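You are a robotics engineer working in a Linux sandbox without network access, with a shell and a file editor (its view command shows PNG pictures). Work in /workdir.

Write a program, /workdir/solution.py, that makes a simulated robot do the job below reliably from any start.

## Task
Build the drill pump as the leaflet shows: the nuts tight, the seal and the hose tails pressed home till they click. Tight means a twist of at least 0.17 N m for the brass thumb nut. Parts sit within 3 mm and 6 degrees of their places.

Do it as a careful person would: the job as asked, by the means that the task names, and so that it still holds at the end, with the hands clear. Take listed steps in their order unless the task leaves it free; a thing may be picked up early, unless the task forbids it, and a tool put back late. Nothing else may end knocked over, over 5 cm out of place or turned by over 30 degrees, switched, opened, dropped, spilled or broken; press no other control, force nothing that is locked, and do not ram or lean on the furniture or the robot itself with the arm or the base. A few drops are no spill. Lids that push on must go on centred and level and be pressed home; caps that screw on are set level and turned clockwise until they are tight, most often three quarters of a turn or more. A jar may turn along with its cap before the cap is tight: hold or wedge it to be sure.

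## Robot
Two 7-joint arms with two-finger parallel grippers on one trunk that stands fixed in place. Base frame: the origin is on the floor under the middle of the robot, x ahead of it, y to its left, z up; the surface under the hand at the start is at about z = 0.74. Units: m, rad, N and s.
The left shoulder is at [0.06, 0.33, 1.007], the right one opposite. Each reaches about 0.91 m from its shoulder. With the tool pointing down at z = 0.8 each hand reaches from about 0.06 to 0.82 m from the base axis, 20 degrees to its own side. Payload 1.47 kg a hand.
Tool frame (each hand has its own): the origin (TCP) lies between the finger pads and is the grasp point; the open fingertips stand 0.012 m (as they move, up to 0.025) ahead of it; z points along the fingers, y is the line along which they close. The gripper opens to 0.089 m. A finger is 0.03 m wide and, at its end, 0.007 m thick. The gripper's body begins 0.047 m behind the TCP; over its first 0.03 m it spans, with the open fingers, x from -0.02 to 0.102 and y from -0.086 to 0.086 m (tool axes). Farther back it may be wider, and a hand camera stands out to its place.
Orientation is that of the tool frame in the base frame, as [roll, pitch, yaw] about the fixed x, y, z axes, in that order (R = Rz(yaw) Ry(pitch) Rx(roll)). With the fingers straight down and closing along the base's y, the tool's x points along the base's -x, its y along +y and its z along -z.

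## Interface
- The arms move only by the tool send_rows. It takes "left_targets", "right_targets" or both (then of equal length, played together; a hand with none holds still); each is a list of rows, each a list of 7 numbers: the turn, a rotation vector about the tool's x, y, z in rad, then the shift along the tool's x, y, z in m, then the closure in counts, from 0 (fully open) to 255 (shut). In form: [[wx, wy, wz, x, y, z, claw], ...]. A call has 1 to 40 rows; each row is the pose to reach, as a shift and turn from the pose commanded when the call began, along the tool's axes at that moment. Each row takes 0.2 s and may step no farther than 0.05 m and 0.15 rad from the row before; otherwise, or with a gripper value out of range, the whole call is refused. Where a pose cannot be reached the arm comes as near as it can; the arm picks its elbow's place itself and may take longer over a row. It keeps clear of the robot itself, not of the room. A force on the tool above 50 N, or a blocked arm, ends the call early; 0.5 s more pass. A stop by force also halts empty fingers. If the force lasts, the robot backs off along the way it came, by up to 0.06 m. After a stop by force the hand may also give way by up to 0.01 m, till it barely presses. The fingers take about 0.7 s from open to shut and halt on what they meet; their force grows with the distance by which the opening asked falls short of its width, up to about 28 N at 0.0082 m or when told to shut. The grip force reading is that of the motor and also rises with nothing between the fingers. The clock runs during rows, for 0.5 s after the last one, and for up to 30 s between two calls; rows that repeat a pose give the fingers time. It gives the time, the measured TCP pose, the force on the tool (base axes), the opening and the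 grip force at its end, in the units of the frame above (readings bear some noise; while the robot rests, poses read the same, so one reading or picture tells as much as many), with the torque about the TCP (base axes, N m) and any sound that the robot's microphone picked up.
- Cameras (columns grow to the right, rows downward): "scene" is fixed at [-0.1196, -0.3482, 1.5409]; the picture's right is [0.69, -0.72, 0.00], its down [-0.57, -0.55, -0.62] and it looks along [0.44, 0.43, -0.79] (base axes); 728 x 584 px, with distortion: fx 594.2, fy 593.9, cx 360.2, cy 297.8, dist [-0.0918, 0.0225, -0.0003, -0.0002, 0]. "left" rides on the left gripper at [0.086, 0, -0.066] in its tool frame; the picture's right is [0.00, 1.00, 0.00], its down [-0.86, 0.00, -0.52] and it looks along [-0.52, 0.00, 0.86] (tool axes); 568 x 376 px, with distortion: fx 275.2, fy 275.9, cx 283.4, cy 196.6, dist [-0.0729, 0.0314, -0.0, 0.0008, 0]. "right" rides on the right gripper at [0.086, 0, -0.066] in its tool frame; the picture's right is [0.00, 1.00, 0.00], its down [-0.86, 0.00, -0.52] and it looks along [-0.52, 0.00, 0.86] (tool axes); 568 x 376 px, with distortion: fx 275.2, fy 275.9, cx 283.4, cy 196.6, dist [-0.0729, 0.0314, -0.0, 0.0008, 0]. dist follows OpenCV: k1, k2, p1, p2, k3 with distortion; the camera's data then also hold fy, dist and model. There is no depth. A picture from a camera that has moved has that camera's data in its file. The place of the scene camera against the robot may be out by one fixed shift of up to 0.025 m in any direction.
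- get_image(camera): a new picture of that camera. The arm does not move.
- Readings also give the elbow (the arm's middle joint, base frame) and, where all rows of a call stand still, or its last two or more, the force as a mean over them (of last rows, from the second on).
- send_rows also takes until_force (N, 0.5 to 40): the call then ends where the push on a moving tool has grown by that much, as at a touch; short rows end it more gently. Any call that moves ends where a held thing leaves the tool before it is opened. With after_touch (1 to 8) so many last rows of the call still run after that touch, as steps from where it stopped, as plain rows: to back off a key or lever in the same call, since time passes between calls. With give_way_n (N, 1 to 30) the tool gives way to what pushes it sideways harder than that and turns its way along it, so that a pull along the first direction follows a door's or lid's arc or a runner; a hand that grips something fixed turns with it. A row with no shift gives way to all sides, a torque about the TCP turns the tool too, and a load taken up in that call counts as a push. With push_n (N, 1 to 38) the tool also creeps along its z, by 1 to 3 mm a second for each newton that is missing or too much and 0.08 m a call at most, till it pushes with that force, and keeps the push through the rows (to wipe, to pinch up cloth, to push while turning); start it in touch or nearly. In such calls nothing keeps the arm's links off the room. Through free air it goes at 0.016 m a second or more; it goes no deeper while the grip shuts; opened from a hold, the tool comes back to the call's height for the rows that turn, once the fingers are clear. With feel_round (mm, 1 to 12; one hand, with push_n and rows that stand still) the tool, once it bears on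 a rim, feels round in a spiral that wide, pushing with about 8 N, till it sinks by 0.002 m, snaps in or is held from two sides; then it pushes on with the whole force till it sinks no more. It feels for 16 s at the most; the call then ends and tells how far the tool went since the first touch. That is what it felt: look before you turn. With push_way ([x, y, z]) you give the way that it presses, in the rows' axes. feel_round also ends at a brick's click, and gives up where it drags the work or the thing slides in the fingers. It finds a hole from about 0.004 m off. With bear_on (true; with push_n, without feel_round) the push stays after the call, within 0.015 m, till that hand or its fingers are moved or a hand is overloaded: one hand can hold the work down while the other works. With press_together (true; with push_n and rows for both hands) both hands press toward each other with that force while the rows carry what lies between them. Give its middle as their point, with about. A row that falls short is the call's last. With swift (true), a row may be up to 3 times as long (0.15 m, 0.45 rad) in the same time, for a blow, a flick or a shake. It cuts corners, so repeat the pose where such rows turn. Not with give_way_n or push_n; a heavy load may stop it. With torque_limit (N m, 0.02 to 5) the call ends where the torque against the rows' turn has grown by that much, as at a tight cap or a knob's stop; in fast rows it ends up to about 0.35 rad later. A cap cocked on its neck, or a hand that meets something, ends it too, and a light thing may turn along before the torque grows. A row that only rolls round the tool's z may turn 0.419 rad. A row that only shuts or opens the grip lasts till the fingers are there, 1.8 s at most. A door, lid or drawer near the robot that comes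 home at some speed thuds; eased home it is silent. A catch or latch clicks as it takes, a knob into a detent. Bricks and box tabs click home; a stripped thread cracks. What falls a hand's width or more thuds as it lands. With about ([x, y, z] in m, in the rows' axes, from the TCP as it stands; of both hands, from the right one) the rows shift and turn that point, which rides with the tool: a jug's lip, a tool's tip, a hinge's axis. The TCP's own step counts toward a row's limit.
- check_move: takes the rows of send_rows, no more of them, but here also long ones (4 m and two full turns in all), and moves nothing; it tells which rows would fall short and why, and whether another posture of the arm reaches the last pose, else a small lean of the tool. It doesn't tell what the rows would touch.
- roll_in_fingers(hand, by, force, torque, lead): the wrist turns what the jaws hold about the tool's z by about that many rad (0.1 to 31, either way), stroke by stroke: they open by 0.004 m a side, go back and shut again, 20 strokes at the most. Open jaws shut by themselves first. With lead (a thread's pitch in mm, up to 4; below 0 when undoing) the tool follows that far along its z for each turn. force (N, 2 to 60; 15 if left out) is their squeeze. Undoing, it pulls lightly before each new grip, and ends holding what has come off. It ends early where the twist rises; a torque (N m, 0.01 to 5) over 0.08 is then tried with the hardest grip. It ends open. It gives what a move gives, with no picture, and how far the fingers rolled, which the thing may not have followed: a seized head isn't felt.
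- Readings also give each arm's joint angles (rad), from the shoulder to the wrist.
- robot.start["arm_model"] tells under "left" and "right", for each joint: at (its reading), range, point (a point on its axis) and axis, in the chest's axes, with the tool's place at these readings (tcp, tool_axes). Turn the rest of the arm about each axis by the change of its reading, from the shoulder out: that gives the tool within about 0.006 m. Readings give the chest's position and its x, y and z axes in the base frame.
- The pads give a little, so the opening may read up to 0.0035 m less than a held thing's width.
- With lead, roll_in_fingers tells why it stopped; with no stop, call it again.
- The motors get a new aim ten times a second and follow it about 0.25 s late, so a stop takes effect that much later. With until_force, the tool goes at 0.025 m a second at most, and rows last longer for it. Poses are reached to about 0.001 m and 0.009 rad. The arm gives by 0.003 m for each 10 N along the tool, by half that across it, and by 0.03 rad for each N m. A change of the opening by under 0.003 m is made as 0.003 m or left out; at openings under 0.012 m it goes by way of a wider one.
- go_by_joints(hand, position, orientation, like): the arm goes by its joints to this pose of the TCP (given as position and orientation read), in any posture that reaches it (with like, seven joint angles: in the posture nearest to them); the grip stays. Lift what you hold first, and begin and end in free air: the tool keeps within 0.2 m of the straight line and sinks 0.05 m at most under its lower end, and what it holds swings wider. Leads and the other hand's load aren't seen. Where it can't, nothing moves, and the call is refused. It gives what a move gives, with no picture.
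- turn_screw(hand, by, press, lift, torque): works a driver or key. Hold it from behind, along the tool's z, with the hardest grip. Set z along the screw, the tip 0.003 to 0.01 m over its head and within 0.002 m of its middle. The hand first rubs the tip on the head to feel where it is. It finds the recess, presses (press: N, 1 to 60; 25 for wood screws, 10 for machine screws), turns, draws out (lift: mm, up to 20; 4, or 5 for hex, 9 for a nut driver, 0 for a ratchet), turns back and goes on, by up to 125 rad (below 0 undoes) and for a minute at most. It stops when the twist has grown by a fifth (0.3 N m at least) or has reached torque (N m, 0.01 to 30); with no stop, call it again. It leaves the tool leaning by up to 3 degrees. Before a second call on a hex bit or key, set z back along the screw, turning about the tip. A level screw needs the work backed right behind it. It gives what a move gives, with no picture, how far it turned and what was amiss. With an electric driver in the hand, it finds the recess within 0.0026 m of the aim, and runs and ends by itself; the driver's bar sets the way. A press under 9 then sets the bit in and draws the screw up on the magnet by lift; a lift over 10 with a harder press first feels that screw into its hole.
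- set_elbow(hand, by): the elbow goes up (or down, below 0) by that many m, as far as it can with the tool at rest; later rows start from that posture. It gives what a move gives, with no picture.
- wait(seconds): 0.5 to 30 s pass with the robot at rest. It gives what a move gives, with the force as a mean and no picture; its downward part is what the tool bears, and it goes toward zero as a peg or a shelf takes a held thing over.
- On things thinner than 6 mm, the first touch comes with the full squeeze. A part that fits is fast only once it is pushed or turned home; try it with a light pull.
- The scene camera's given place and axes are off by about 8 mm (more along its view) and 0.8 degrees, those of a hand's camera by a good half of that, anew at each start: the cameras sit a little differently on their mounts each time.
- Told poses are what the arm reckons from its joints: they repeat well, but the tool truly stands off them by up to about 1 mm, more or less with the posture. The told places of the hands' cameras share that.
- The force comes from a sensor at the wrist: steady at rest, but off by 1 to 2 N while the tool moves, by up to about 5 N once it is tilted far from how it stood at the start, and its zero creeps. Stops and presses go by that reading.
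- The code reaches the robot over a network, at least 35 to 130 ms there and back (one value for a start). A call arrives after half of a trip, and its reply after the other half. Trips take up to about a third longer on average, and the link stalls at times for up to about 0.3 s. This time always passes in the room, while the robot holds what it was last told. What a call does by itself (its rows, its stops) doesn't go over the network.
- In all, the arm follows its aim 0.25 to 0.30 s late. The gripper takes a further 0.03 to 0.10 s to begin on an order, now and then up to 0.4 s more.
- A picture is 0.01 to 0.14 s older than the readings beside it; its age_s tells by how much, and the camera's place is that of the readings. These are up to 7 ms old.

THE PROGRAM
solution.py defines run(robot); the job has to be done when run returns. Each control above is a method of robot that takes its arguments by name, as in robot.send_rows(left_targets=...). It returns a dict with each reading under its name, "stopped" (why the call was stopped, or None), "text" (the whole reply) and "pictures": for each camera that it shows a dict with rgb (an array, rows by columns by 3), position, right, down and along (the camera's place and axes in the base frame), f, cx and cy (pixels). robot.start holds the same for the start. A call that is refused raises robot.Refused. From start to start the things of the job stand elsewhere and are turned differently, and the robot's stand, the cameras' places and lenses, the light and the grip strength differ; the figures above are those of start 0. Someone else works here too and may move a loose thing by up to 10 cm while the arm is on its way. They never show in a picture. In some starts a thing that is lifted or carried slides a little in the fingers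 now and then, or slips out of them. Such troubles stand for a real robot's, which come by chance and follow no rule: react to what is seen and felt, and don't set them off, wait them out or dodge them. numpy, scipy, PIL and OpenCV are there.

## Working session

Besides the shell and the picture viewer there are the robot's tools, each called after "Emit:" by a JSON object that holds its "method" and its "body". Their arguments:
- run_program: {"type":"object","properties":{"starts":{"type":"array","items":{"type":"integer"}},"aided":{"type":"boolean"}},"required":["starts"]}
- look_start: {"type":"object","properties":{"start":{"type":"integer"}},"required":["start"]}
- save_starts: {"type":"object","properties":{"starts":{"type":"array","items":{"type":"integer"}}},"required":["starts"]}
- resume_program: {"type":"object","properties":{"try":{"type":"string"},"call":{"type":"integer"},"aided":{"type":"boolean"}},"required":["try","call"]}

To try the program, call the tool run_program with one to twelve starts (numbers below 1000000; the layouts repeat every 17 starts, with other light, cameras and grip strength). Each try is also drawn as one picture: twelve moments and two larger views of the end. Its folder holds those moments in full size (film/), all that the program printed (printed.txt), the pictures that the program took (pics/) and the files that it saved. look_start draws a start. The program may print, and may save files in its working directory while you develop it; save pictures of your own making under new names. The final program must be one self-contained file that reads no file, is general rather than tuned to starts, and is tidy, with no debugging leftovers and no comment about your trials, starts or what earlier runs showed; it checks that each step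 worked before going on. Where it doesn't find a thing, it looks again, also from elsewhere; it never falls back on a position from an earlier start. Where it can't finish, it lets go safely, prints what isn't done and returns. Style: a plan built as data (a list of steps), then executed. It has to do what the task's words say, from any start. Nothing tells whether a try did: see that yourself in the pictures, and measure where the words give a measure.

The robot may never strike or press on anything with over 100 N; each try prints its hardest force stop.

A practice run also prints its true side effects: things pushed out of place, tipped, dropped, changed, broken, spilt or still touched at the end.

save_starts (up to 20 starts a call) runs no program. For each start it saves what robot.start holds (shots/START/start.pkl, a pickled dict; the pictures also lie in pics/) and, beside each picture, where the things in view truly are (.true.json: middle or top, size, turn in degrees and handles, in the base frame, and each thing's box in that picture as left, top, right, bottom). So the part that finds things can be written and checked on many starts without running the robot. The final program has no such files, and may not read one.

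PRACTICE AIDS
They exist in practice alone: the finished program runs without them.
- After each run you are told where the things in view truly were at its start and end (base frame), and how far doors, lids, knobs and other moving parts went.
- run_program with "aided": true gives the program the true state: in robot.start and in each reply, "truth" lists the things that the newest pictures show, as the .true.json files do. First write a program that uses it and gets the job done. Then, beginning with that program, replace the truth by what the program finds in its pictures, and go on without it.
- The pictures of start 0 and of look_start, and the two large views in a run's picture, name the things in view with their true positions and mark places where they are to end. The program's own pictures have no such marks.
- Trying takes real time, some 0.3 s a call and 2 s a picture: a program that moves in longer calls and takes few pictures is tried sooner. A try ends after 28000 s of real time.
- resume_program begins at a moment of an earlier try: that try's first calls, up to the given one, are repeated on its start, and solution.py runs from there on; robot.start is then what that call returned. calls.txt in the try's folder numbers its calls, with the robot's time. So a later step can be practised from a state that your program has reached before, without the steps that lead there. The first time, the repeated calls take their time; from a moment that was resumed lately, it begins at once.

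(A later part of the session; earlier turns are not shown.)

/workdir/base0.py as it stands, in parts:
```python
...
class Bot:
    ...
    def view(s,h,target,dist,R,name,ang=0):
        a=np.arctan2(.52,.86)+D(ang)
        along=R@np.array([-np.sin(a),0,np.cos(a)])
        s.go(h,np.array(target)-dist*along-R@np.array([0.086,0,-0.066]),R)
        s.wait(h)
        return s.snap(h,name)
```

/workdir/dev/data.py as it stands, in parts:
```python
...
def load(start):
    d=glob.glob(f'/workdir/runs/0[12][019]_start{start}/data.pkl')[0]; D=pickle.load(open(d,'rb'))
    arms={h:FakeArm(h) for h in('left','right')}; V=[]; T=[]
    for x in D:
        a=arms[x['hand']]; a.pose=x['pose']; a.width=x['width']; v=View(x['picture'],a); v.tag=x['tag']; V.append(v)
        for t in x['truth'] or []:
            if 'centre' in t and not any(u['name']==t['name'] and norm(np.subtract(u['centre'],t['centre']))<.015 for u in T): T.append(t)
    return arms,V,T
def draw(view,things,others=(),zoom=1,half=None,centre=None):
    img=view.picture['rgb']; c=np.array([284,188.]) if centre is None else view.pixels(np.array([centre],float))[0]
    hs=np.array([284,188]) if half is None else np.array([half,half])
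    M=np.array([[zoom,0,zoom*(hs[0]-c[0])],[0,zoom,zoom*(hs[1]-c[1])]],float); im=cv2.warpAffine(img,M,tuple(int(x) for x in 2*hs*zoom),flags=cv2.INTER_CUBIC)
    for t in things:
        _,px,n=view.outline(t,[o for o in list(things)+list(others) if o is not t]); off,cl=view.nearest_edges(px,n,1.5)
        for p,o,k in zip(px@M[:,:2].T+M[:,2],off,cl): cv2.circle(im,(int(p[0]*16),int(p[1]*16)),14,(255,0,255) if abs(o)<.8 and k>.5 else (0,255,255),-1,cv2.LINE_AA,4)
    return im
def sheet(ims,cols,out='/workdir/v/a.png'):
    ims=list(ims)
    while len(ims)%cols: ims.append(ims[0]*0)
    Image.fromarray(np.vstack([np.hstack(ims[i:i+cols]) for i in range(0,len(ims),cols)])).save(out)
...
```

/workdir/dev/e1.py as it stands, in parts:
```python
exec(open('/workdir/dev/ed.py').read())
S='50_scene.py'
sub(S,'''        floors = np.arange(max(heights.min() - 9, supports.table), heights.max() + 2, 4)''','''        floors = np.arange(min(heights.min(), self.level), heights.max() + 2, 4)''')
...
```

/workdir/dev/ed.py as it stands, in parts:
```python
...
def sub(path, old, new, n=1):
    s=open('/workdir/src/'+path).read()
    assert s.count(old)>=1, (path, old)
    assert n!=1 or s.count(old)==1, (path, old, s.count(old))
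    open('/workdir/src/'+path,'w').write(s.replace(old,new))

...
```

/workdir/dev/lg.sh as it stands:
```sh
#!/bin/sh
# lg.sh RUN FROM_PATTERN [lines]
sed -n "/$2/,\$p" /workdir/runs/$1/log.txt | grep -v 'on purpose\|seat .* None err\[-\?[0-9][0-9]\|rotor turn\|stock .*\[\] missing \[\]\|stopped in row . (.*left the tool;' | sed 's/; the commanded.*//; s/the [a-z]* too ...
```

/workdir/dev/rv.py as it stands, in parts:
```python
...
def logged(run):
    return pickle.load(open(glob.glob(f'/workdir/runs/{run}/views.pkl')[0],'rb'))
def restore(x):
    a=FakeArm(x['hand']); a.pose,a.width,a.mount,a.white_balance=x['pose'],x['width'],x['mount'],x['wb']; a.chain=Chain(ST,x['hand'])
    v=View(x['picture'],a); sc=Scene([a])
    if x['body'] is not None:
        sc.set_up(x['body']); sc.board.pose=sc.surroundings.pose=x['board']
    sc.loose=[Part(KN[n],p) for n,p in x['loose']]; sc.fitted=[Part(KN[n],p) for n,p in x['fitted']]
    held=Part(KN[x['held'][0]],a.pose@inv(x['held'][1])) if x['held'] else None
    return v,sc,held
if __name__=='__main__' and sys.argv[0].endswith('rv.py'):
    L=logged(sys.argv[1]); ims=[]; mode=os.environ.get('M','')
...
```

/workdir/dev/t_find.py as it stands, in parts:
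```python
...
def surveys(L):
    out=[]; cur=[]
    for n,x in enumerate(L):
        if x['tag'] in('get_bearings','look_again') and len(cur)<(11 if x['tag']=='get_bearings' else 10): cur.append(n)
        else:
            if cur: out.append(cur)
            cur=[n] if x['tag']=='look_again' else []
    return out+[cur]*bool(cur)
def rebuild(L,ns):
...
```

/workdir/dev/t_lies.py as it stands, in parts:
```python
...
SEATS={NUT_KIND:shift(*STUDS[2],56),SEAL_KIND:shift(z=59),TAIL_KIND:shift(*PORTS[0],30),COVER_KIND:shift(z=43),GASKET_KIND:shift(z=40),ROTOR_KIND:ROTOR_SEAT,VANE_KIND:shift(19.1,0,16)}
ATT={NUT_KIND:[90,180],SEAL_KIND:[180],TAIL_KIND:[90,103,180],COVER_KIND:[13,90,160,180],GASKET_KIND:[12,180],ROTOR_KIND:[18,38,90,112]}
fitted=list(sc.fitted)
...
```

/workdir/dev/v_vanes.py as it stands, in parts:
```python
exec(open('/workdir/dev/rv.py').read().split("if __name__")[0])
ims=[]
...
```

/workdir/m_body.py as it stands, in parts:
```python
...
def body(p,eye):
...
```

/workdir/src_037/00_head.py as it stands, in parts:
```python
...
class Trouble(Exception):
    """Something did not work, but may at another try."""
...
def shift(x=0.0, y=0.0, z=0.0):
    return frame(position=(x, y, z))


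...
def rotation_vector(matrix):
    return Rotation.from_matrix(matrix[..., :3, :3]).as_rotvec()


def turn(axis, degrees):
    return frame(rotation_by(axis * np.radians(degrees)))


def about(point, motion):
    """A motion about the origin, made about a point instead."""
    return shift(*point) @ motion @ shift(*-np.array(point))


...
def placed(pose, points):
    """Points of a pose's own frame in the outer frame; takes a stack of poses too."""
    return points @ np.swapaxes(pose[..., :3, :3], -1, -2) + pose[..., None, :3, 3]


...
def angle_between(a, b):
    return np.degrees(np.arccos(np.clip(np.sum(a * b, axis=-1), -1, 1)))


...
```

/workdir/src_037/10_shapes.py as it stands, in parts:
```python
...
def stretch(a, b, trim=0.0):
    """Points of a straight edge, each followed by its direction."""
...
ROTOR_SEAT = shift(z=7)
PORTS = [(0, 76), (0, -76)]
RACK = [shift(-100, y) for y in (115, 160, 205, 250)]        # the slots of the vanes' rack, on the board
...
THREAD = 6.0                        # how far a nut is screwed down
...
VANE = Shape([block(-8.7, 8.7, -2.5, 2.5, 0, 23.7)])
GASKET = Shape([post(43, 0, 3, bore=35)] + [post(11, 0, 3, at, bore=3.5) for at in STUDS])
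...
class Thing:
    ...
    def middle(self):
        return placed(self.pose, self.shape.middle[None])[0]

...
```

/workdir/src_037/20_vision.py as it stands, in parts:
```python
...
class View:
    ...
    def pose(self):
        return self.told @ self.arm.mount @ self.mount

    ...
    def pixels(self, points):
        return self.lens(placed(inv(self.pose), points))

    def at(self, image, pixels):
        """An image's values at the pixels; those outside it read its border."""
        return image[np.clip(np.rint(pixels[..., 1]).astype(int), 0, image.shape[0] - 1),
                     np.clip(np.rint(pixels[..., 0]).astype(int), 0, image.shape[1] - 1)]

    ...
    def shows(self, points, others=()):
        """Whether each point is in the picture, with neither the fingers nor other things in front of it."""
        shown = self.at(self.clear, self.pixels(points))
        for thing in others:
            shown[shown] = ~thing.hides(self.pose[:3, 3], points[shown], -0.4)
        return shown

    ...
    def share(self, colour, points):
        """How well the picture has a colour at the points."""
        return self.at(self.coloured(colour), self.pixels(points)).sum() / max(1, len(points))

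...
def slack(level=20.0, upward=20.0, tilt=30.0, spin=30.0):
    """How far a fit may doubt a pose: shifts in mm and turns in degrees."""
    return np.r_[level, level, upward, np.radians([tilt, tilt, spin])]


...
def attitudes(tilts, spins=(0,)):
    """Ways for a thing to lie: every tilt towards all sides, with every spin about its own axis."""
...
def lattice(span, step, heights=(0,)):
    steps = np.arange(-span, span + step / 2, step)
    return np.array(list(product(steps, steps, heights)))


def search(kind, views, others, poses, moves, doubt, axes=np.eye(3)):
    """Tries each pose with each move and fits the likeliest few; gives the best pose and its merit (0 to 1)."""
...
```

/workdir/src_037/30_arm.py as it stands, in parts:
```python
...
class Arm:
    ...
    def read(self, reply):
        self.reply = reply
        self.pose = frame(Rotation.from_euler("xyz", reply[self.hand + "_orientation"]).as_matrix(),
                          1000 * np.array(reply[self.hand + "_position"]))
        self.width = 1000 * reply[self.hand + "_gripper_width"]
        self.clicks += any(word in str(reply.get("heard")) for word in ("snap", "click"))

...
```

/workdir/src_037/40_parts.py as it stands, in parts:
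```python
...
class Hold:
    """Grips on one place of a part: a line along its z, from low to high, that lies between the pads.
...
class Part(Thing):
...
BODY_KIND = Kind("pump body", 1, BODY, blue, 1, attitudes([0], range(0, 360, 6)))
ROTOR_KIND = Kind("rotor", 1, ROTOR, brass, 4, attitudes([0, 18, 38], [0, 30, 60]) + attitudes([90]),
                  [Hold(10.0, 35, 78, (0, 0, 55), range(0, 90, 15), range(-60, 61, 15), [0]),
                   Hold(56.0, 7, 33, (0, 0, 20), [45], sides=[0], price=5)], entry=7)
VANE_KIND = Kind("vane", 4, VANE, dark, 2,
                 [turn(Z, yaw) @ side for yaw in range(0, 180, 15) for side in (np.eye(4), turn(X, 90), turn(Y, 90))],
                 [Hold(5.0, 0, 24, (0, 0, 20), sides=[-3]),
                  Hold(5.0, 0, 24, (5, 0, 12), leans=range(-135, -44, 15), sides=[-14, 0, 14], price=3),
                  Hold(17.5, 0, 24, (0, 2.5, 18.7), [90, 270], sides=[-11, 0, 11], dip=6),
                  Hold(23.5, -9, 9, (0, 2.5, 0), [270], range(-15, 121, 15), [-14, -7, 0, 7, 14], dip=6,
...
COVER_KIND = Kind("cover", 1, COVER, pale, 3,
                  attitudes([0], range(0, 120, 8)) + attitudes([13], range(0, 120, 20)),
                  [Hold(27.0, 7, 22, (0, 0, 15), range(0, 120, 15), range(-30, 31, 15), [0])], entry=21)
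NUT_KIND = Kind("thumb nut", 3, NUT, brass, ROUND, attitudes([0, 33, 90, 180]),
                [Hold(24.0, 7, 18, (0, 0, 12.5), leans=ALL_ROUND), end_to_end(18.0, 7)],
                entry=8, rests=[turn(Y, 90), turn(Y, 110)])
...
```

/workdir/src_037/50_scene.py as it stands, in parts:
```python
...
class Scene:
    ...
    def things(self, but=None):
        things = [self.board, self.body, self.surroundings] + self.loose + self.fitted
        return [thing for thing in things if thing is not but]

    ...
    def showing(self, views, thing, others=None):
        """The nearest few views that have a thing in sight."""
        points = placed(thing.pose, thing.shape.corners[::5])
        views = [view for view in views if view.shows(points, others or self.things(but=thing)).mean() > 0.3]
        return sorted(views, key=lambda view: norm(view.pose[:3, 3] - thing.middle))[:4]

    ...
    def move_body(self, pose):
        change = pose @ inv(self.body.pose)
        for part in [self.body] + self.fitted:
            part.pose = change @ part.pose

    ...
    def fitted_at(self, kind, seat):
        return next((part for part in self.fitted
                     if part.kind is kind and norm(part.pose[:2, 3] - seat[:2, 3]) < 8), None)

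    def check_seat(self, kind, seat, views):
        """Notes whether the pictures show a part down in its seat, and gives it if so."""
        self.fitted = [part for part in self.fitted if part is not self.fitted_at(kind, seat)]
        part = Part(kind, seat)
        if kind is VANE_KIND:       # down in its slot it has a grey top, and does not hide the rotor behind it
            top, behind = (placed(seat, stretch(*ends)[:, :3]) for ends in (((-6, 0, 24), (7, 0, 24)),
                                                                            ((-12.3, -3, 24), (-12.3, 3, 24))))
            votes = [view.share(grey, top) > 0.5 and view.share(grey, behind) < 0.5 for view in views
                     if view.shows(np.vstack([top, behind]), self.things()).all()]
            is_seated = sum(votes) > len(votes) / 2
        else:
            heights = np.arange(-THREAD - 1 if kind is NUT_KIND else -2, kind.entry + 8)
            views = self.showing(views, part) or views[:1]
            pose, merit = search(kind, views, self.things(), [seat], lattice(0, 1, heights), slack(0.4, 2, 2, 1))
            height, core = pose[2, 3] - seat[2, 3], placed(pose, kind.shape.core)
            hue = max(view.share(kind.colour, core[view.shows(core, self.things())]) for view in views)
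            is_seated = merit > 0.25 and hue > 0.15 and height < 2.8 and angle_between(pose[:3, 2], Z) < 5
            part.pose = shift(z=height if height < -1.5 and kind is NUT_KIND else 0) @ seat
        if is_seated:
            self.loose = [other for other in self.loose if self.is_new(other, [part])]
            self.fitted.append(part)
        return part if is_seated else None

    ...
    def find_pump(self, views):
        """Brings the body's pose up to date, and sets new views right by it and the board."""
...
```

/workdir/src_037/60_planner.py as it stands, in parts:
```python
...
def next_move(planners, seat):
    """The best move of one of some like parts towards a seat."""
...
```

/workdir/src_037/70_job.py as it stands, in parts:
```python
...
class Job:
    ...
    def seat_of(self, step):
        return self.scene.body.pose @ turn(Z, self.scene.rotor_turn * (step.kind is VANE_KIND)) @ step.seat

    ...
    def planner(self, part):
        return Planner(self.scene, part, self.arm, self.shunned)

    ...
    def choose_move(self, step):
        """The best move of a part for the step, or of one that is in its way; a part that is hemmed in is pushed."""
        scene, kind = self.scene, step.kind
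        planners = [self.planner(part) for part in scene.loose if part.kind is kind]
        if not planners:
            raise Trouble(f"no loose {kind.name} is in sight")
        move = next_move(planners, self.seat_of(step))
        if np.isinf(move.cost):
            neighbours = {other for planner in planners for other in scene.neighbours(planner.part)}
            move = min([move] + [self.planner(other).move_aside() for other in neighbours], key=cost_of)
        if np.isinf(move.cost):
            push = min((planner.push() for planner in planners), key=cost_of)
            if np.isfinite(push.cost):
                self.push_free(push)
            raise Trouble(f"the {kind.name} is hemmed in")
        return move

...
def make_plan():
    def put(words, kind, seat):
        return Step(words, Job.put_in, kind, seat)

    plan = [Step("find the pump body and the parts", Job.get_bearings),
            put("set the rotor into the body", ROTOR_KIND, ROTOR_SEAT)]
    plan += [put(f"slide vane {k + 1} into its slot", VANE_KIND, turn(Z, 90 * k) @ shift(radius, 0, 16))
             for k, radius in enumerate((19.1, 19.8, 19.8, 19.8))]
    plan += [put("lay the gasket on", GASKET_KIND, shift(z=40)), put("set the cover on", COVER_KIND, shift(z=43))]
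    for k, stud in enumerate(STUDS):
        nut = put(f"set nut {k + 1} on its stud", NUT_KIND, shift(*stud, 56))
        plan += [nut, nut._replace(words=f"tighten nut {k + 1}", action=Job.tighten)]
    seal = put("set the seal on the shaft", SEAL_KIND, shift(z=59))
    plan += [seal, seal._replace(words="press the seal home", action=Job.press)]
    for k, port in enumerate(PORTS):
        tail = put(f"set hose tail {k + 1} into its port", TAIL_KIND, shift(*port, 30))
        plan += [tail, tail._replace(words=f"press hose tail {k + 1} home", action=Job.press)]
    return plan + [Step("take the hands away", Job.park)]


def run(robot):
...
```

```bash
cd /workdir; p(){ echo "--- $1"; dev/lg.sh 038_start$1 "$2" $3; }; p 81 "set the rotor" 36; p 83 "set the rotor" 16;  p 89 "set the rotor" 22; p 86 "set the cover" 8; grep "rotor turn" runs/038_start81/log.txt | head -8
```

```text
--- 81
== set the rotor into the body (t42, real 129, v11)
pick rotor right cost2.5 final=True part [544, 237, 752] tilt0.0 yaw46.2 tooltilt 15>15
v11 close rotor True m0.71 moved[0, -0, -0][0, -0, 0] err[0, -0, 0]
DROPPED at [545, 236, 815] tilt0.3 yaw46.1
let go at [545, 236, 815] tilt0.3 yaw46.1 w0.0
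pick rotor left cost1.9 final=True part [545, 236, 752] tilt0.0 yaw49.1 tooltilt 15>15
v22 close rotor True m0.77 moved[-0, 0, -0][0, 0, -0] err[-0, 0, 0]
v23 grip m0.71  err[-0, 0, -0]
t167 l until4 at [528, 70, 833] w10.1 FORCE
let go at [525, 70, 759] tilt0.3 yaw89.7 w10.1
== slide vane 1 into its slot (t172, real 221, v25)
pick vane left cost7.4 final=True part [390, 184, 752] tilt0.0 yaw-0.0 tooltilt 0>0
v25 close vane True m0.52 moved[-0, 0, -0][0, -0, 0] err[0, 0, 0]
DROPPED at [544, 69, 853] tilt0.0 yaw0.0
let go at [544, 69, 853] tilt0.0 yaw0.0 w0.0
v26 seat vane None err[0, 0, -17] tilt0/135
stock [525, 70, 752] tilt0.1 yaw-0.0 [('vane', 0.47)] missing []
pick vane right cost7.1 final=True part [390, 230, 752] tilt0.0 yaw0.0 tooltilt 0>0
v36 close vane True m0.55 moved[0, -0, -0][-0, -0, 0] err[0, 0, 0]
v37 grip m0.01  err[0, 0, 0]
t282 r until4 at [548, 69, 849] w4.8 FORCE
t298 r push_8 feel_3 at [558, 72, 843] w4.8 went: [0.0088, 0.0015, -0.0048] stopped in row 4 (right hand): it sank and bears again, or is he
v38 grip m0.01  err[0, 0, -0]
v39 grip m0.01  err[-0, 0, -0]
t309 r until4 at [548, 69, 848] w4.8 FORCE
t328 r push_8 feel_3 at [552, 71, 840] w4.8 went: [0.0034, 0.0016, -0.0073] stopped in row 4 (right hand): it sank and bears again, or is he
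v40 grip m0.01  err[0, 0, 0]
v41 grip m0.01  err[0, 0, -0]
v41 confirm pump body True m0.80 moved[-8, 3, 0][0, 0, -0] err[0, -0, 0]
t338 r until4 at [539, 72, 848] w4.8 FORCE
t356 r push_8 feel_3 at [543, 69, 841] w4.8 went: [0.0032, -0.0041, -0.0066]
v42 grip m0.00  err[0, 0, -0]
TROUBLE in insert the vane does not go in w4.8
v43 grip m0.01  err[-0, 0, -0]
t369 r until3 at [619, 9, 790] w4.8 FORCE
let go at [615, 9, 751] tilt0.4 yaw180.0 w4.8
--- 83
== set the rotor into the body (t47, real 121, v11)
pick rotor right cost3.2 final=True part [556, -130, 752] tilt38.5 yaw12.8 tooltilt 9>30
v11 side rotor True m0.73 moved[-0, 0, -0][1, -0, 0] err[-0, 0, 1]
v12 close rotor True m0.64 moved[-0, -0, 0][-1, 1, -1] err[-0, 0, 1]
DROPPED at [538, -107, 829] tilt40.8 yaw-11.9
let go at [538, -107, 829] tilt40.8 yaw-11.9 w0.0
stock [425, -29, 752] tilt0.1 yaw0.0 [] missing ['rotor']
TROUBLE in choose_move no loose rotor is in sight w88.8
PUSH right cost-6.1 [619, -53, 767] by [-7, -41, 0] top=False
TROUBLE in choose_move the rotor is hemmed in w0.0
refused the left arm was refused: it found no way there; nothing moved
PUSH right cost-3.6 [634, -91, 767] by [-7, -41, 0] top=False
t327 r until8 at [629, -126, 770] w0.0 FORCE
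TROUBLE in choose_move the rotor is hemmed in w0.0
stock [424, -29, 752] tilt0.1 yaw0.0 [] missing ['rotor']
TROUBLE in choose_move no loose rotor is in sight w88.8
--- 89
== set the rotor into the body (t44, real 119, v11)
pick rotor right cost1.8 final=True part [531, 73, 751] tilt0.0 yaw73.3 tooltilt 0>0
v11 close rotor True m0.73 moved[0, -0, -0][-0, 0, 0] err[-0, 1, -0]
DROPPED at [502, 72, 824] tilt0.5 yaw101.7
let go at [502, 72, 824] tilt0.5 yaw101.7 w0.0
stock [424, 71, 751] tilt0.1 yaw0.2 [] missing ['rotor']
TROUBLE in choose_move no loose rotor is in sight w88.8
stock [424, 71, 751] tilt0.1 yaw0.2 [('rotor', 0.38)] missing []
pick rotor right cost2.8 final=True part [552, 73, 767] tilt48.3 yaw-156.8 tooltilt 33>15
v32 side rotor True m0.37 moved[-0, -1, 0][2, -2, -5] err[-30, 3, 24] tilt50/131
v33 close rotor True m0.38 moved[-1, 0, -0][1, 1, 1] err[-30, 3, 24] tilt50/131
TROUBLE in pick the fingers did not get the rotor w0.0
stock [424, 70, 752] tilt0.0 yaw0.3 [] missing ['rotor']
TROUBLE in choose_move no loose rotor is in sight w88.8
stock [424, 70, 751] tilt0.0 yaw0.2 [('vane', 0.49), ('rotor', 0.41)] missing []
pick rotor right cost3.2 final=True part [552, 73, 768] tilt50.2 yaw-115.3 tooltilt 20>30
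v54 side rotor True m0.35 moved[0, -0, 0][0, -0, -3] err[-29, 3, 24] tilt50/131
v55 close rotor True m0.40 moved[1, 1, 1][1, -3, 4] err[-30, 2, 24] tilt53/131
TROUBLE in pick the fingers did not get the rotor w0.0
stock [424, 71, 751] tilt0.1 yaw0.2 [('vane', 0.48), ('vane', 0.5), ('rotor', 0.41)] missing []
pick rotor left cost3.3 final=True part [552, 74, 767] tilt47.3 yaw-154.7 tooltilt 17>30
v66 side rotor True m0.36 moved[-0, -2, 1][-1, -2, -4] err[-30, 2, 24] tilt50/131
--- 86
== set the cover on (t929, real 1094, v112)
pick cover left cost3.3 final=True part [618, 254, 752] tilt0.0 yaw122.3 tooltilt 0>0
v112 close cover True m0.39 moved[-0, -0, -0][0, -0, -0] err[-10, 6, -0]
DROPPED at [548, 113, 853] tilt0.5 yaw29.1
let go at [548, 113, 853] tilt0.5 yaw29.1 w0.0
v113 seat cover 0.0 err[-19, -38, 0] tilt0/7
== set nut 1 on its stud (t988, real 1158, v123)
pick thumb nut right cost2.8 final=True part [406, -169, 752] tilt0.0 yaw2.0 tooltilt 15>15
   v31 rotor turn -0.1 true 0.0
   v37 rotor turn -0.6 true 0.0
   v39 rotor turn 0.2 true 0.0
   v41 rotor turn 0.4 true 0.0
   v44 rotor turn 1.7 true 2.0
   v55 rotor turn 2.0 true 2.0
   v57 rotor turn 3.4 true 4.0
   v59 rotor turn 3.7 true 4.0
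```

```bash
cd /workdir; python - <<'E'
exec(open('/workdir/dev/rv.py').read().split("if __name__")[0])
ims=[]
def tr(x,name): 
    return [1000*np.array(t['centre']) for t in x['truth'] if name in t['name']]
for run,n,c in(('038_start81',27,None),('038_start81',37,None),('038_start89',33,(552,74,769)),('038_start83',18,(593,-110,769)),('038_start86',114,None),('038_start86',119,None)):
    x=logged(run)[n]; v,sc,held=restore(x)
    print(run,n,[(t['name'],t['centre'],t['tilt']) for t in x['truth'] if any(w in t['name'] for w in (('vane',) if '81' in run else ('cover',) if '86' in run else ('rotor',)))])
    im=draw(v,[],zoom=2 if n not in(37,33) else 1.25,half=100 if n not in(37,33) else 160,centre=np.array(c) if c else sc.body.pose[:3,3]+(0,0,40)); cv2.putText(im,run[-2:]+':'+str(n),(4,16),0,0.6,(255,255,0),2); ims.append(im)
sheet(ims,3)
E
```

```text
038_start81 27 [('pump vane', [0.39, 0.32, 0.764], 0), ('pump vane', [0.39, 0.275, 0.764], 0), ('pump vane', [0.39, 0.23, 0.764], 0), ('pump vane', [0.544, 0.069, 0.798], 135)]
038_start81 37 [('pump vane', [0.39, 0.32, 0.764], 0), ('pump vane', [0.39, 0.275, 0.764], 0), ('pump vane', [0.544, 0.07, 0.866], 0), ('pump vane', [0.544, 0.069, 0.798], 135)]
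038_start89 33 [('pump rotor', [0.552, 0.071, 0.769], 131)]
038_start83 18 [('pump rotor', [0.619, -0.104, 0.762], 117)]
038_start86 114 [('pump cover', [0.552, 0.109, 0.806], 7)]
038_start86 119 [('pump cover', [0.552, 0.109, 0.806], 7)]
```

View /workdir/v/a.png

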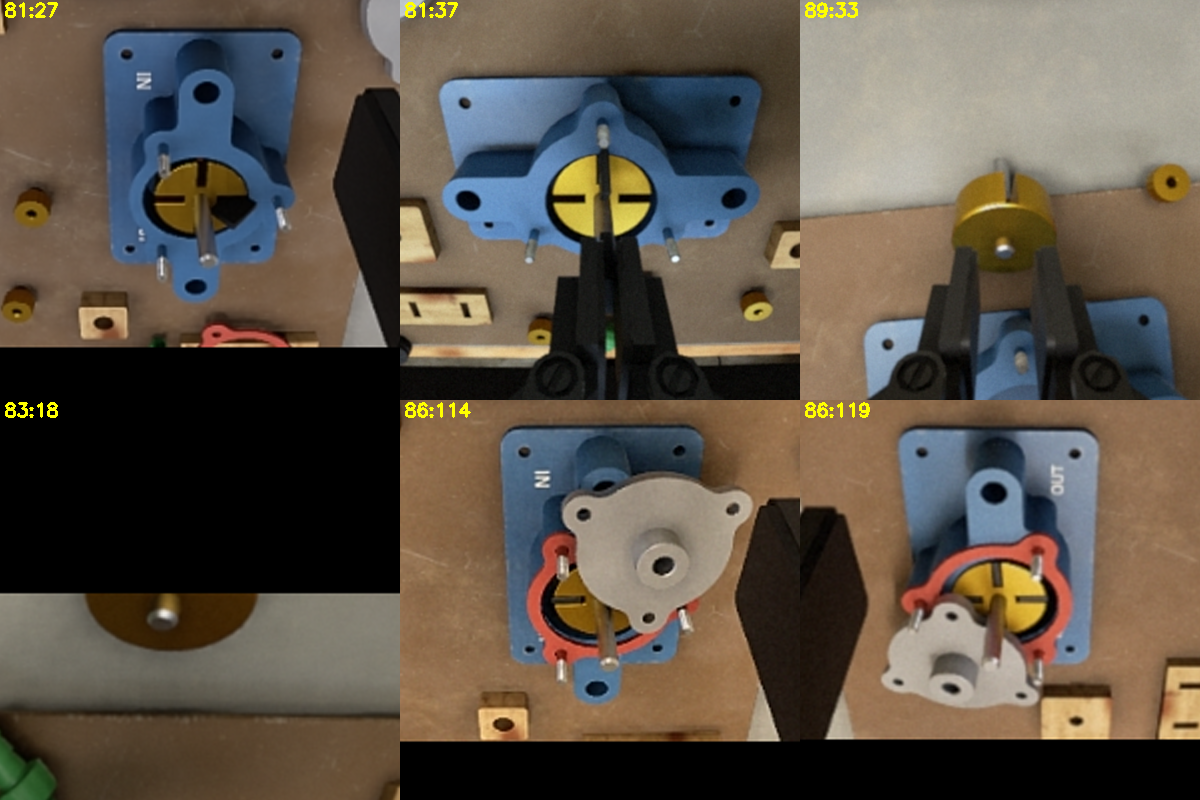

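```bash
cd /workdir; cat > dev/t_seat.py <<'E'
# statistics of check_seat's merit and hue on logged views, against the truth
exec(open('/workdir/dev/rv.py').read().split("if __name__")[0])
PLAN={s.words:s for s in make_plan()}
TZ={'rotor':798,'gasket':794,'cover':806,'thumb nut':817,'seal':822,'hose tail':808}
out=[]
for d in sorted(sum((glob.glob(f'/workdir/runs/{r}_start*') for r in sys.argv[2:]),[])):
    L=pickle.load(open(d+'/views.pkl','rb')); k=0
    while k<len(L):
        x=L[k]; st=PLAN.get(x['step']); j=k+1
        if x['tag']=='look_again':
            while j<len(L) and L[j]['tag']=='look_again' and j-k<10: j+=1
        if st and st.kind and st.kind is not VANE_KIND and x['tag'] in('look_again','put_in','stand_over') and not x['held']:
            views=[restore(y)[0] for y in L[k:j]]; nxt=L[min(j,len(L)-1)]; _,sc,_=restore(x); sc.move_body(nxt['body']); kind=st.kind
            seat=sc.body.pose@st.seat; sc.fitted=[p for p in sc.fitted if p is not sc.fitted_at(kind,seat)]
            part=Part(kind,seat); views=sc.showing(views,part) or views[:1]
            heights=np.arange(-THREAD-1 if kind is NUT_KIND else -2,kind.entry+8)
            pose,merit=search(kind,views,sc.things(),[seat],lattice(0,1,heights),slack(0.4,2,2,1))
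            core=placed(pose,kind.shape.core); hues=[v.share(kind.colour,core[v.shows(core,sc.things())]) for v in views]
            T=[t for y in L[k:j] for t in y['truth'] if kind.name in t['name'] and 'centre' in t]
            true=any(norm(1000*np.array(t['centre'])[:2]-part.middle[:2])<9 and t['tilt']<5 and 1000*t['centre'][2]<part.middle[2]+3 for t in T)
            out.append((kind.name,true,len(views)>1,float(merit),float(max(hues)),float(pose[2,3]-seat[2,3]),float(angle_between(pose[:3,2],Z)),d[-11:],k))
        k=j
pickle.dump(out,open(sys.argv[1],'wb'))
E
export OMP_NUM_THREADS=1; (python dev/t_seat.py /tmp/s1.pkl 038 & python dev/t_seat.py /tmp/s2.pkl 034 031; wait); python - <<'E'
import pickle,numpy as np
o=pickle.load(open('/tmp/s1.pkl','rb'))+pickle.load(open('/tmp/s2.pkl','rb'))
for k in sorted({x[0] for x in o}):
    T=[x for x in o if x[0]==k and x[1]]; F=[x for x in o if x[0]==k and not x[1] and x[5]<2.8 and x[6]<5]
    print(k,len(T),'true merit',np.round(np.sort([x[3] for x in T])[:4],2),'hue',np.round(np.sort([x[4] for x in T])[:6],2))
    print('   false',len(F),[(round(x[3],2),round(x[4],2),x[7][-2:],x[8]) for x in sorted(F,key=lambda x:-min(x[3],x[4]))[:5]])
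E
```

```text
cover 8 true merit [0.36 0.52 0.52 0.54] hue [0.17 0.41 0.42 0.43 0.51 0.69]
   false 37 [(0.74, 0.78, '51', 32), (0.73, 0.71, '67', 43), (0.7, 0.77, '65', 53), (0.7, 0.72, '57', 31), (0.68, 0.93, '85', 148)]
gasket 17 true merit [0.67 0.69 0.7  0.7 ] hue [0.94 0.95 0.95 0.96 0.97 0.98]
   false 32 [(0.75, 0.97, '63', 27), (0.74, 0.98, '90', 185), (0.73, 1.0, '82', 92), (0.73, 0.98, '61', 27), (0.73, 0.98, '64', 29)]
hose tail 102 true merit [0.34 0.51 0.53 0.53] hue [0.84 0.95 0.96 0.96 0.97 0.97]
   false 7 [(0.16, 0.75, '54', 68), (0.06, 0.07, '50', 92), (0.04, 0.0, '50', 93), (0.04, 0.0, '50', 131), (0.04, 0.0, '50', 151)]
rotor 30 true merit [0.63 0.64 0.67 0.68] hue [0.64 0.66 0.67 0.67 0.7  0.7 ]
   false 7 [(0.06, 0.0, '83', 33), (0.06, 0.0, '83', 73), (0.06, 0.0, '83', 93), (0.06, 0.0, '89', 34), (0.06, 0.0, '89', 68)]
seal 72 true merit [0.2  0.22 0.23 0.25] hue [0.64 0.66 0.67 0.7  0.73 0.73]
   false 15 [(0.23, 0.8, '65', 105), (0.2, 0.31, '86', 211), (0.18, 0.53, '64', 92), (0.18, 0.7, '67', 80), (0.17, 0.52, '61', 89)]
thumb nut 184 true merit [0.21 0.4  0.42 0.59] hue [0.07 0.29 0.5  0.52 0.57 0.7 ]
   false 38 [(0.17, 0.4, '65', 89), (0.11, 0.0, '82', 109), (0.06, 0.0, '82', 125), (0.08, 0.0, '82', 141), (0.11, 0.0, '85', 159)]
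```

```bash
cd /workdir; python - <<'E'
exec(open('/workdir/dev/rv.py').read().split("if __name__")[0])
for run in('038_start81','038_start84','038_start85'):
  L=logged(run); last=None
  for n,x in enumerate(L[:140]):
    if 'vane' in (x['step'] or '') and x['tag']=='line_up':
        T=[(np.round(1000*np.array(t['centre'])).tolist(),t['tilt']) for t in x['truth'] if 'vane' in t['name'] and 0.783<t['centre'][2]<0.83]
        F=[(np.round(placed(p,VANE.middle[None])[0]).tolist(),round(angle_between(p[:3,2],Z))) for k,p in x['loose'] if k=='vane' and p[2,3]>772]
        if (T or F) and (T,F)!=last: print(run,n,x['step'][:12],'true',T,'found',F); last=T,F
E
```

```text
038_start81 36 slide vane 1 true [([544.0, 69.0, 798.0], 135)] found []
038_start81 54 slide vane 1 true [([531.0, 74.0, 797.0], 124)] found []
038_start81 72 slide vane 1 true [([519.0, 77.0, 797.0], 126)] found []
038_start81 88 slide vane 1 true [([520.0, 82.0, 797.0], 124)] found []
038_start81 106 slide vane 1 true [([502.0, 74.0, 797.0], 126)] found []
038_start84 116 slide vane 2 true [([587.0, 11.0, 795.0], 90)] found [([586.0, 11.0, 795.0], 90)]
038_start85 124 slide vane 4 true [([400.0, 16.0, 795.0], 90)] found [([399.0, 16.0, 796.0], 90)]
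```

```bash
cd /workdir; python - <<'E'
exec(open('/workdir/dev/ed.py').read())
sub('40_parts.py','''attitudes([0, 18, 38], [0, 30, 60]) + attitudes([90]),
                  [Hold(10.0, 35, 78, (0, 0, 55), range(0, 90, 15), range(-60, 61, 15), [0]),
                   Hold(56.0, 7, 33, (0, 0, 20), [45], sides=[0], price=5)], entry=7)''','''attitudes([0, 18, 38], [0, 30, 60]) + attitudes([90, 117, 132]),
                  [Hold(10.0, 35, 78, (0, 0, 55), range(0, 90, 15), range(-60, 61, 15), [0]),
                   Hold(56.0, 7, 33, (0, 0, 20), range(0, 90, 15), sides=[0], price=3)],
                  entry=7, rests=[turn(Y, 38)])''')
sub('10_shapes.py','''PORTS = [''','''VANE_SEATS = [turn(Z, 90 * k) @ shift(radius, 0, 16) for k, radius in enumerate((19.1, 19.8, 19.8, 19.8))]
PORTS = [''')
sub('70_job.py','''    plan += [put(f"slide vane {k + 1} into its slot", VANE_KIND, turn(Z, 90 * k) @ shift(radius, 0, 16))
             for k, radius in enumerate((19.1, 19.8, 19.8, 19.8))]
''','''    plan += [put(f"slide vane {k + 1} into its slot", VANE_KIND, seat) for k, seat in enumerate(VANE_SEATS)]
''')
sub('70_job.py','''        scene, kind = self.scene, step.kind
        planners = [self.planner(part) for part in scene.loose if part.kind is kind]
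        if not planners:
            raise Trouble(f"no loose {kind.name} is in sight")
        move = next_move(planners, self.seat_of(step))
''','''        scene, kind, seat = self.scene, step.kind, self.seat_of(step)
        parts = [part for part in scene.loose if part.kind is kind]
        if not parts:
            raise Trouble(f"no loose {kind.name} is in sight")
        on_the_seat = [part for part in parts if norm(part.middle - Part(kind, seat).middle) < 2 * kind.shape.radius]
        planners = [self.planner(part) for part in on_the_seat or parts]
        move = next_move(planners, seat)
''')
sub('50_scene.py','''            part.pose = shift(z=height if height < -1.5''','''            if kind is COVER_KIND:      # its outline is that of the gasket, which it has to hide
                is_seated &= max(view.share(red, placed(shift(z=-1.5) @ seat, GASKET.core)) for view in views) < 0.2
            part.pose = shift(z=height if height < -1.5''')
E
./build.sh; cat dev/t_find.py | head -30; cat > dev/t_cov.py <<'E'
exec(open('/workdir/dev/rv.py').read().split("if __name__")[0])
R={True:[],False:[]}
for d in sorted(sum((glob.glob(f'/workdir/runs/{r}_start*') for r in sys.argv[1:]),[])):
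    L=pickle.load(open(d+'/views.pkl','rb'))
    for k,x in enumerate(L):
        if x['step']=='set the cover on' and x['tag'] in('look_again','put_in') and not x['held']:
            v,sc,_=restore(x); seat=sc.body.pose@shift(z=43); T=[t for t in x['truth'] if 'cover' in t['name']]
            if not T or v.shows(placed(seat,GASKET.core)).mean()<0.5: continue
            true=bool(norm(1000*np.array(T[0]['centre'])[:2]-seat[:2,3])<11 and T[0]['tilt']<3)
            R[true].append((round(float(v.share(red,placed(shift(z=-1.5)@seat,GASKET.core))),2),d[-2:],k))
print(len(R[True]),sorted(R[True])[-5:]); print(len(R[False]),sorted(R[False])[:8])
E
OMP_NUM_THREADS=1 python dev/t_cov.py 031 034 038; sed -i 's/ROTOR_KIND:\[18,38,90,112\]/ROTOR_KIND:[90,117,131]/' dev/t_lies.py; OMP_NUM_THREADS=1 python dev/t_lies.py rotor
```

```text
1782 solution.py
# re-runs the logged surveys; prints parts that are misplaced
exec(open('/workdir/dev/rv.py').read())
def surveys(L):
    out=[]; cur=[]
    for n,x in enumerate(L):
        if x['tag'] in('get_bearings','look_again') and len(cur)<(11 if x['tag']=='get_bearings' else 10): cur.append(n)
        else:
            if cur: out.append(cur)
            cur=[n] if x['tag']=='look_again' else []
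    return out+[cur]*bool(cur)
def rebuild(L,ns):
    last=L[min(ns[-1]+1,len(L)-1)]; arms={}
    for h in('left','right'):
        y=next((y for y in L[11:] if y['hand']==h),None)
        if y is None: return None
        a=arms[h]=FakeArm(h); a.mount,a.white_balance,a.chain=y['mount'],y['wb'],Chain(ST,h)
    V=[]; T=[]
    for n in ns:
        x=L[n]; a=arms[x['hand']]; a.pose,a.width=x['pose'],x['width']; V.append(View(x['picture'],a))
        for t in x['truth']:
            if 'centre' in t and not any(u['name']==t['name'] and norm(np.subtract(u['centre'],t['centre']))<.015 for u in T): T.append(t)
    sc=Scene(list(arms.values())); sc.set_up(last['body']); sc.board.pose=sc.surroundings.pose=last['board']
    sc.fitted=[Part(KN[k],p) for k,p in last['fitted']]
    return sc,V,T
def report(sc,T):
    line=''
    for p in sc.loose:
        c=placed(p.pose,np.array([[0,0,p.shape.middle[2]]]))[0]; t=min((t for t in T if p.kind.name in t['name']),key=lambda t:norm(1000*np.array(t['centre'])-c),default=None)
        if t is None: line+=f' [{p.kind.name} untold]'; continue
        d=norm(1000*np.array(t['centre'])-c); tilt=angle_between(p.pose[:3,2],Z)
64 [(0.31, '66', 33), (0.36, '66', 31), (0.36, '66', 39), (0.37, '66', 36), (0.39, '66', 34)]
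162 [(0.0, '65', 53), (0.0, '67', 43), (0.53, '86', 114), (0.54, '86', 121), (0.58, '86', 118), (0.59, '86', 115), (0.6, '86', 113), (0.61, '86', 122)]
rotor 90 ['6.6F h10 45>45 (1s)', '5.7F h10 45>45 (0s)', '7.6F h10 61>30 (0s)']
rotor 117 ['11.1 h56 42>37 (11s)', '11.9 h56 27>52 (11s)', '14.2 h56 12>67 (10s)']
rotor 131 ['12.4 h56 41>52 (11s)', '12.6 h56 41>52 (10s)', '14.4 h56 58>39 (12s)']
```

```bash
cd /workdir; sed -i "s/T\[0\]\['tilt'\]<3)/T[0]['tilt']<3 and T[0]['centre'][2]<0.808)/; s/seat\[:2,3\])<11/seat[:2,3])<13/" dev/t_cov.py; OMP_NUM_THREADS=1 python dev/t_cov.py 031 034 038; cat > dev/t_slot.py <<'E'
exec(open('/workdir/dev/t_find.py').read().split("def report")[0])
for run in sys.argv[1:]:
    L=logged(run)
    for ns in [ns for ns in surveys(L) if 'vane' in L[ns[0]]['step']][:5]:
        sc,V,T=rebuild(L,ns); sc.find_pump(V); sc.rotor_turn=np.degrees(rotation_vector(inv(sc.body.pose)@sc.fitted[0].pose)[2]); out=[]
        for s in VANE_SEATS:
            seat=sc.body.pose@turn(Z,sc.rotor_turn)@s
            if sc.fitted_at(VANE_KIND,seat): continue
            vane=Part(VANE_KIND,seat@shift(z=6)); near=sc.showing(V,Part(VANE_KIND,seat@shift(z=20)))
            poses=[vane.pose@about(VANE.middle,turn(Y,t)) for t in range(-90,90,12)]
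            vane.pose,m=search(VANE_KIND,near,sc.things(),poses,lattice(6,1.5,range(0,19,2)),slack(3,3,8,2))
            out.append('%.2f(z%.0f t%.0f)'%(m,vane.middle[2],angle_between(vane.pose[:3,2],Z)))
        print(run[-2:],ns[0],out,[(t['centre'],t['tilt']) for t in T if 'vane' in t['name'] and t['centre'][2]>0.783],flush=True)
E
export OMP_NUM_THREADS=1; python dev/t_slot.py 038_start81 038_start84 038_start85 & python dev/t_slot.py 038_start82 038_start90 > /tmp/o2; wait; cat /tmp/o2
```

```text
55 [(0.0, '85', 156), (0.0, '85', 157), (0.0, '87', 131), (0.0, '88', 138), (0.0, '90', 200)]
171 [(0.0, '67', 43), (0.19, '66', 32), (0.22, '66', 35), (0.22, '66', 37), (0.23, '66', 30), (0.24, '66', 38), (0.31, '66', 33), (0.36, '66', 31)]
81 26 ['0.57(z799 t39)', '0.38(z787 t2)', '0.40(z786 t3)', '0.18(z801 t27)'] [([0.544, 0.069, 0.798], 135)]
81 44 ['0.50(z798 t62)', '0.42(z787 t3)', '0.45(z787 t82)', '0.30(z790 t89)'] [([0.531, 0.074, 0.797], 124)]
81 62 ['0.63(z796 t56)', '0.21(z783 t60)', '0.42(z784 t84)', '0.22(z787 t84)'] [([0.519, 0.077, 0.797], 126)]
81 80 ['0.53(z796 t57)', '0.36(z785 t72)', '0.23(z795 t76)', '0.28(z793 t65)'] [([0.52, 0.082, 0.797], 124)]
81 96 ['0.54(z799 t47)', '0.27(z802 t76)', '0.51(z785 t88)', '0.28(z790 t92)'] [([0.502, 0.074, 0.797], 126)]
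84 26 ['0.26(z780 t71)', '0.28(z782 t83)', '0.41(z783 t82)', '0.20(z798 t75)'] []
84 44 ['0.27(z799 t30)', '0.52(z786 t6)', '0.43(z786 t87)', '0.34(z791 t90)'] []
84 62 ['0.19(z798 t76)', '0.20(z793 t62)', '0.50(z783 t91)', '0.18(z783 t89)'] []
84 77 ['0.20(z790 t92)', '0.37(z782 t82)', '0.41(z783 t83)', '0.31(z788 t77)'] []
84 94 ['0.30(z789 t71)', '0.51(z786 t82)', '0.40(z789 t78)'] []
85 26 ['0.52(z788 t4)', '0.36(z787 t2)', '0.45(z784 t84)', '0.23(z800 t76)'] []
85 40 ['0.41(z787 t2)', '0.39(z786 t4)', '0.22(z799 t75)'] []
85 54 ['0.45(z787 t67)', '0.26(z789 t2)'] []
85 82 ['0.29(z794 t73)'] []
85 92 ['0.44(z784 t84)'] []
82 23 ['0.47(z787 t3)', '0.39(z787 t7)', '0.47(z787 t4)', '0.26(z795 t76)'] []
82 37 ['0.46(z787 t4)', '0.29(z791 t87)'] []
82 48 ['0.39(z787 t1)', '0.23(z802 t16)'] [([0.443, 0.064, 0.795], 90)]
82 65 ['0.74(z804 t1)'] [([0.481, 0.049, 0.804], 0)]
90 28 ['0.48(z787 t4)', '0.23(z784 t84)', '0.43(z783 t82)', '0.21(z783 t86)'] []
90 42 ['0.24(z785 t69)', '0.46(z788 t80)', '0.21(z784 t89)'] []
90 56 ['0.35(z783 t83)', '0.24(z802 t17)'] []
90 78 ['0.27(z798 t74)'] []
90 88 ['0.27(z797 t70)'] []
```

```bash
cd /workdir; dev/lg.sh 038_start84 "slide vane 1" 16 | cut -c1-120; python - <<'E'
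exec(open('/workdir/dev/rv.py').read().split("if __name__")[0])
ims=[]; L=logged('038_start84')
for n in(27,29,34,45,78,93):
    x=L[n]; v,sc,held=restore(x)
    print(n,x['tag'],[(t['centre'],t['tilt']) for t in x['truth'] if 'vane' in t['name'] and t['centre'][0]>0.5])
    im=draw(v,[],zoom=3.2,half=50,centre=sc.body.pose[:3,3]+(0,0,40)); cv2.putText(im,str(n),(4,16),0,0.6,(255,255,0),2); ims.append(im)
sheet(ims,3)
E
```

```text
== slide vane 1 into its slot (t159, real 220, v25)
pick vane left cost7.3 final=True part [440, 84, 752] tilt0.0 yaw0.0 tooltilt 0>0
v25 close vane True m0.59 moved[0, 0, 0][0, -0, 0] err[0, -0, -0]
DROPPED at [594, -30, 854] tilt0.3 yaw0.0
let go at [594, -30, 854] tilt0.3 yaw0.0 w0.0
v26 seat vane None err[0, -0, 0]
stock [574, -29, 752] tilt0.1 yaw-0.0 [] missing ['vane']
pick vane right cost7.0 final=True part [440, 174, 752] tilt0.0 yaw0.0 tooltilt 0>0
v36 close vane True m0.52 moved[-0, 0, -0][-0, -0, 0] err[-0, -0, -0]
v37 grip m0.01  err[-0, -0, 0]
t256 r until4 at [597, -30, 830] w4.8 FORCE
t274 r push_8 feel_3 at [598, -32, 829] w4.8 went: [-0.0005, -0.002, 0]
v38 grip m0.01  err[-0, -0, 0]
v39 grip m0.00  err[-0, -0, 0]
t285 r until4 at [599, -29, 829] w4.8 FORCE
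t303 r push_8 feel_3 at [599, -27, 829] w4.8 went: [-0.0002, 0.002, -0.0003]
27 look_again [([0.593, -0.03, 0.78], 0)]
29 look_again [([0.593, -0.03, 0.78], 0)]
34 look_again [([0.593, -0.03, 0.78], 0)]
45 look_again [([0.599, -0.028, 0.78], 0)]
78 look_again [([0.603, -0.029, 0.78], 0)]
93 lay_down [([0.604, -0.031, 0.78], 0)]
```

View /workdir/v/a.png

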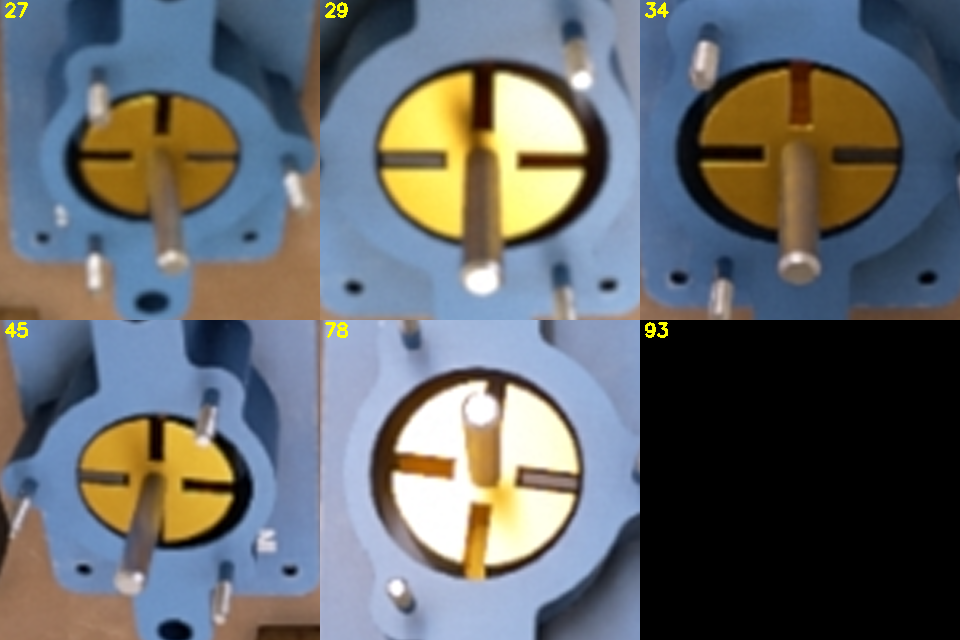

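```bash
cd /workdir; sed -i 's/for view in views) < 0.2/for view in views) < 0.1/' src/50_scene.py; cat > dev/t_vote.py <<'E'
exec(open('/workdir/dev/t_find.py').read().split("def report")[0])
out=[]
for run in sys.argv[2:]:
    L=logged(run)
    for ns in [ns for ns in surveys(L) if 'vane' in L[ns[0]]['step']][:5]:
        r=rebuild(L,ns)
        if r is None: continue
        sc,V,T=r; sc.find_pump(V); sc.rotor_turn=np.degrees(rotation_vector(inv(sc.body.pose)@sc.fitted[0].pose)[2])
        sc.fitted=sc.fitted[:1]
        for j,s in enumerate(VANE_SEATS):
            seat=sc.body.pose@turn(Z,sc.rotor_turn)@s; mid=Part(VANE_KIND,seat).middle
            d=[norm(1000*np.array(t['centre'])-mid) for t in T if 'vane' in t['name']]
            state='in' if min(d,default=99)<4 else 'near' if min(d,default=99)<32 and any(t['centre'][2]>0.784 for t in T if 'vane' in t['name']) else 'empty'
            top,behind=(placed(seat,stretch(*e)[:,:3]) for e in(((-6,0,24),(7,0,24)),((-12.3,-3,24),(-12.3,3,24))))
            rows=[]
            for v in V:
                if v.shows(np.vstack([top,behind]),sc.things()).all():
                    c=v.at(v.image,v.pixels(top))*v.arm.white_balance+4
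                    rows.append((norm(v.pose[:3,3]-mid),v.share(grey,top),v.share(grey,behind),*np.median(c,0)))
            out.append((run[-2:],ns[0],j,state,np.array(rows)))
pickle.dump(out,open(sys.argv[1],'wb'))
E
export OMP_NUM_THREADS=1; python dev/t_vote.py /tmp/v1.pkl 038_start8{1,2,4,5} & python dev/t_vote.py /tmp/v2.pkl 038_start8{6,7,8} 038_start90; wait; python - <<'E'
import pickle,numpy as np
o=pickle.load(open('/tmp/v1.pkl','rb'))+pickle.load(open('/tmp/v2.pkl','rb'))
for name,f in (('vote',lambda r:np.mean((r[:,1]>.5)&(r[:,2]<.5))),('mean grey',lambda r:r[:,1].mean()),('median b/r',lambda r:np.median(r[:,5]/r[:,3])),('min b/r',lambda r:np.min(r[:,5]/r[:,3])),('median b',lambda r:np.median(r[:,5])),('min b',lambda r:np.min(r[:,5])),('median behind',lambda r:np.median(r[:,2]))):
    print(name)
    for st in('in','empty','near'):
        v=np.sort([f(x[4]) for x in o if x[3]==st and len(x[4])]); print('   ',st,len(v),np.round(v[:6],2),np.round(v[-6:],2))
E
```

```text
vote
    in 51 [0.17 0.25 0.38 0.38 0.38 0.38] [0.62 0.62 0.75 0.86 0.86 0.86]
    empty 82 [0. 0. 0. 0. 0. 0.] [0.  0.  0.  0.  0.  0.5]
    near 15 [0. 0. 0. 0. 0. 0.] [0.12 0.17 0.25 0.29 0.29 0.38]
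mean grey
    in 51 [0.37 0.41 0.42 0.44 0.44 0.44] [0.63 0.7  0.73 0.74 0.77 0.82]
    empty 82 [0. 0. 0. 0. 0. 0.] [0.   0.   0.   0.   0.   0.37]
    near 15 [0. 0. 0. 0. 0. 0.] [0.22 0.22 0.25 0.26 0.27 0.28]
median b/r
    in 51 [0.68 0.7  0.7  0.7  0.7  0.7 ] [0.85 0.85 0.85 0.86 0.87 0.89]
    empty 82 [0.06 0.07 0.07 0.08 0.08 0.08] [0.15 0.16 0.16 0.18 0.2  0.73]
    near 15 [0.06 0.11 0.13 0.13 0.13 0.13] [0.19 0.36 0.52 0.6  0.62 0.62]
min b/r
    in 51 [0.23 0.24 0.26 0.28 0.31 0.32] [0.62 0.65 0.66 0.72 0.73 0.76]
    empty 82 [0.04 0.04 0.04 0.04 0.04 0.04] [0.09 0.1  0.1  0.11 0.12 0.38]
    near 15 [0.05 0.05 0.05 0.06 0.06 0.08] [0.1  0.2  0.23 0.32 0.33 0.35]
median b
    in 51 [42.47 42.92 46.09 46.52 46.75 48.88] [65.27 65.47 65.77 68.57 68.91 81.07]
    empty 82 [4.04 4.04 4.05 4.05 4.05 4.06] [ 6.16  6.25  6.79  7.57 11.84 60.52]
    near 15 [4.06 4.08 4.08 4.1  4.13 4.13] [ 4.88  9.06  9.11  9.59 10.95 11.04]
min b
    in 51 [ 7.85  8.26 11.27 12.2  13.53 13.56] [36.13 36.28 36.56 40.42 41.94 43.15]
    empty 82 [4. 4. 4. 4. 4. 4.] [ 4.06  4.07  4.09  4.13  4.16 22.91]
    near 15 [4.   4.   4.   4.01 4.01 4.02] [4.1  4.61 4.69 4.95 5.51 5.74]
median behind
    in 51 [0. 0. 0. 0. 0. 0.] [0. 0. 0. 0. 0. 0.]
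    empty 82 [0. 0. 0. 0. 0. 0.] [0. 0. 0. 0. 0. 0.]
    near 15 [0. 0. 0. 0. 0. 0.] [0. 0. 0. 0. 0. 0.]
```

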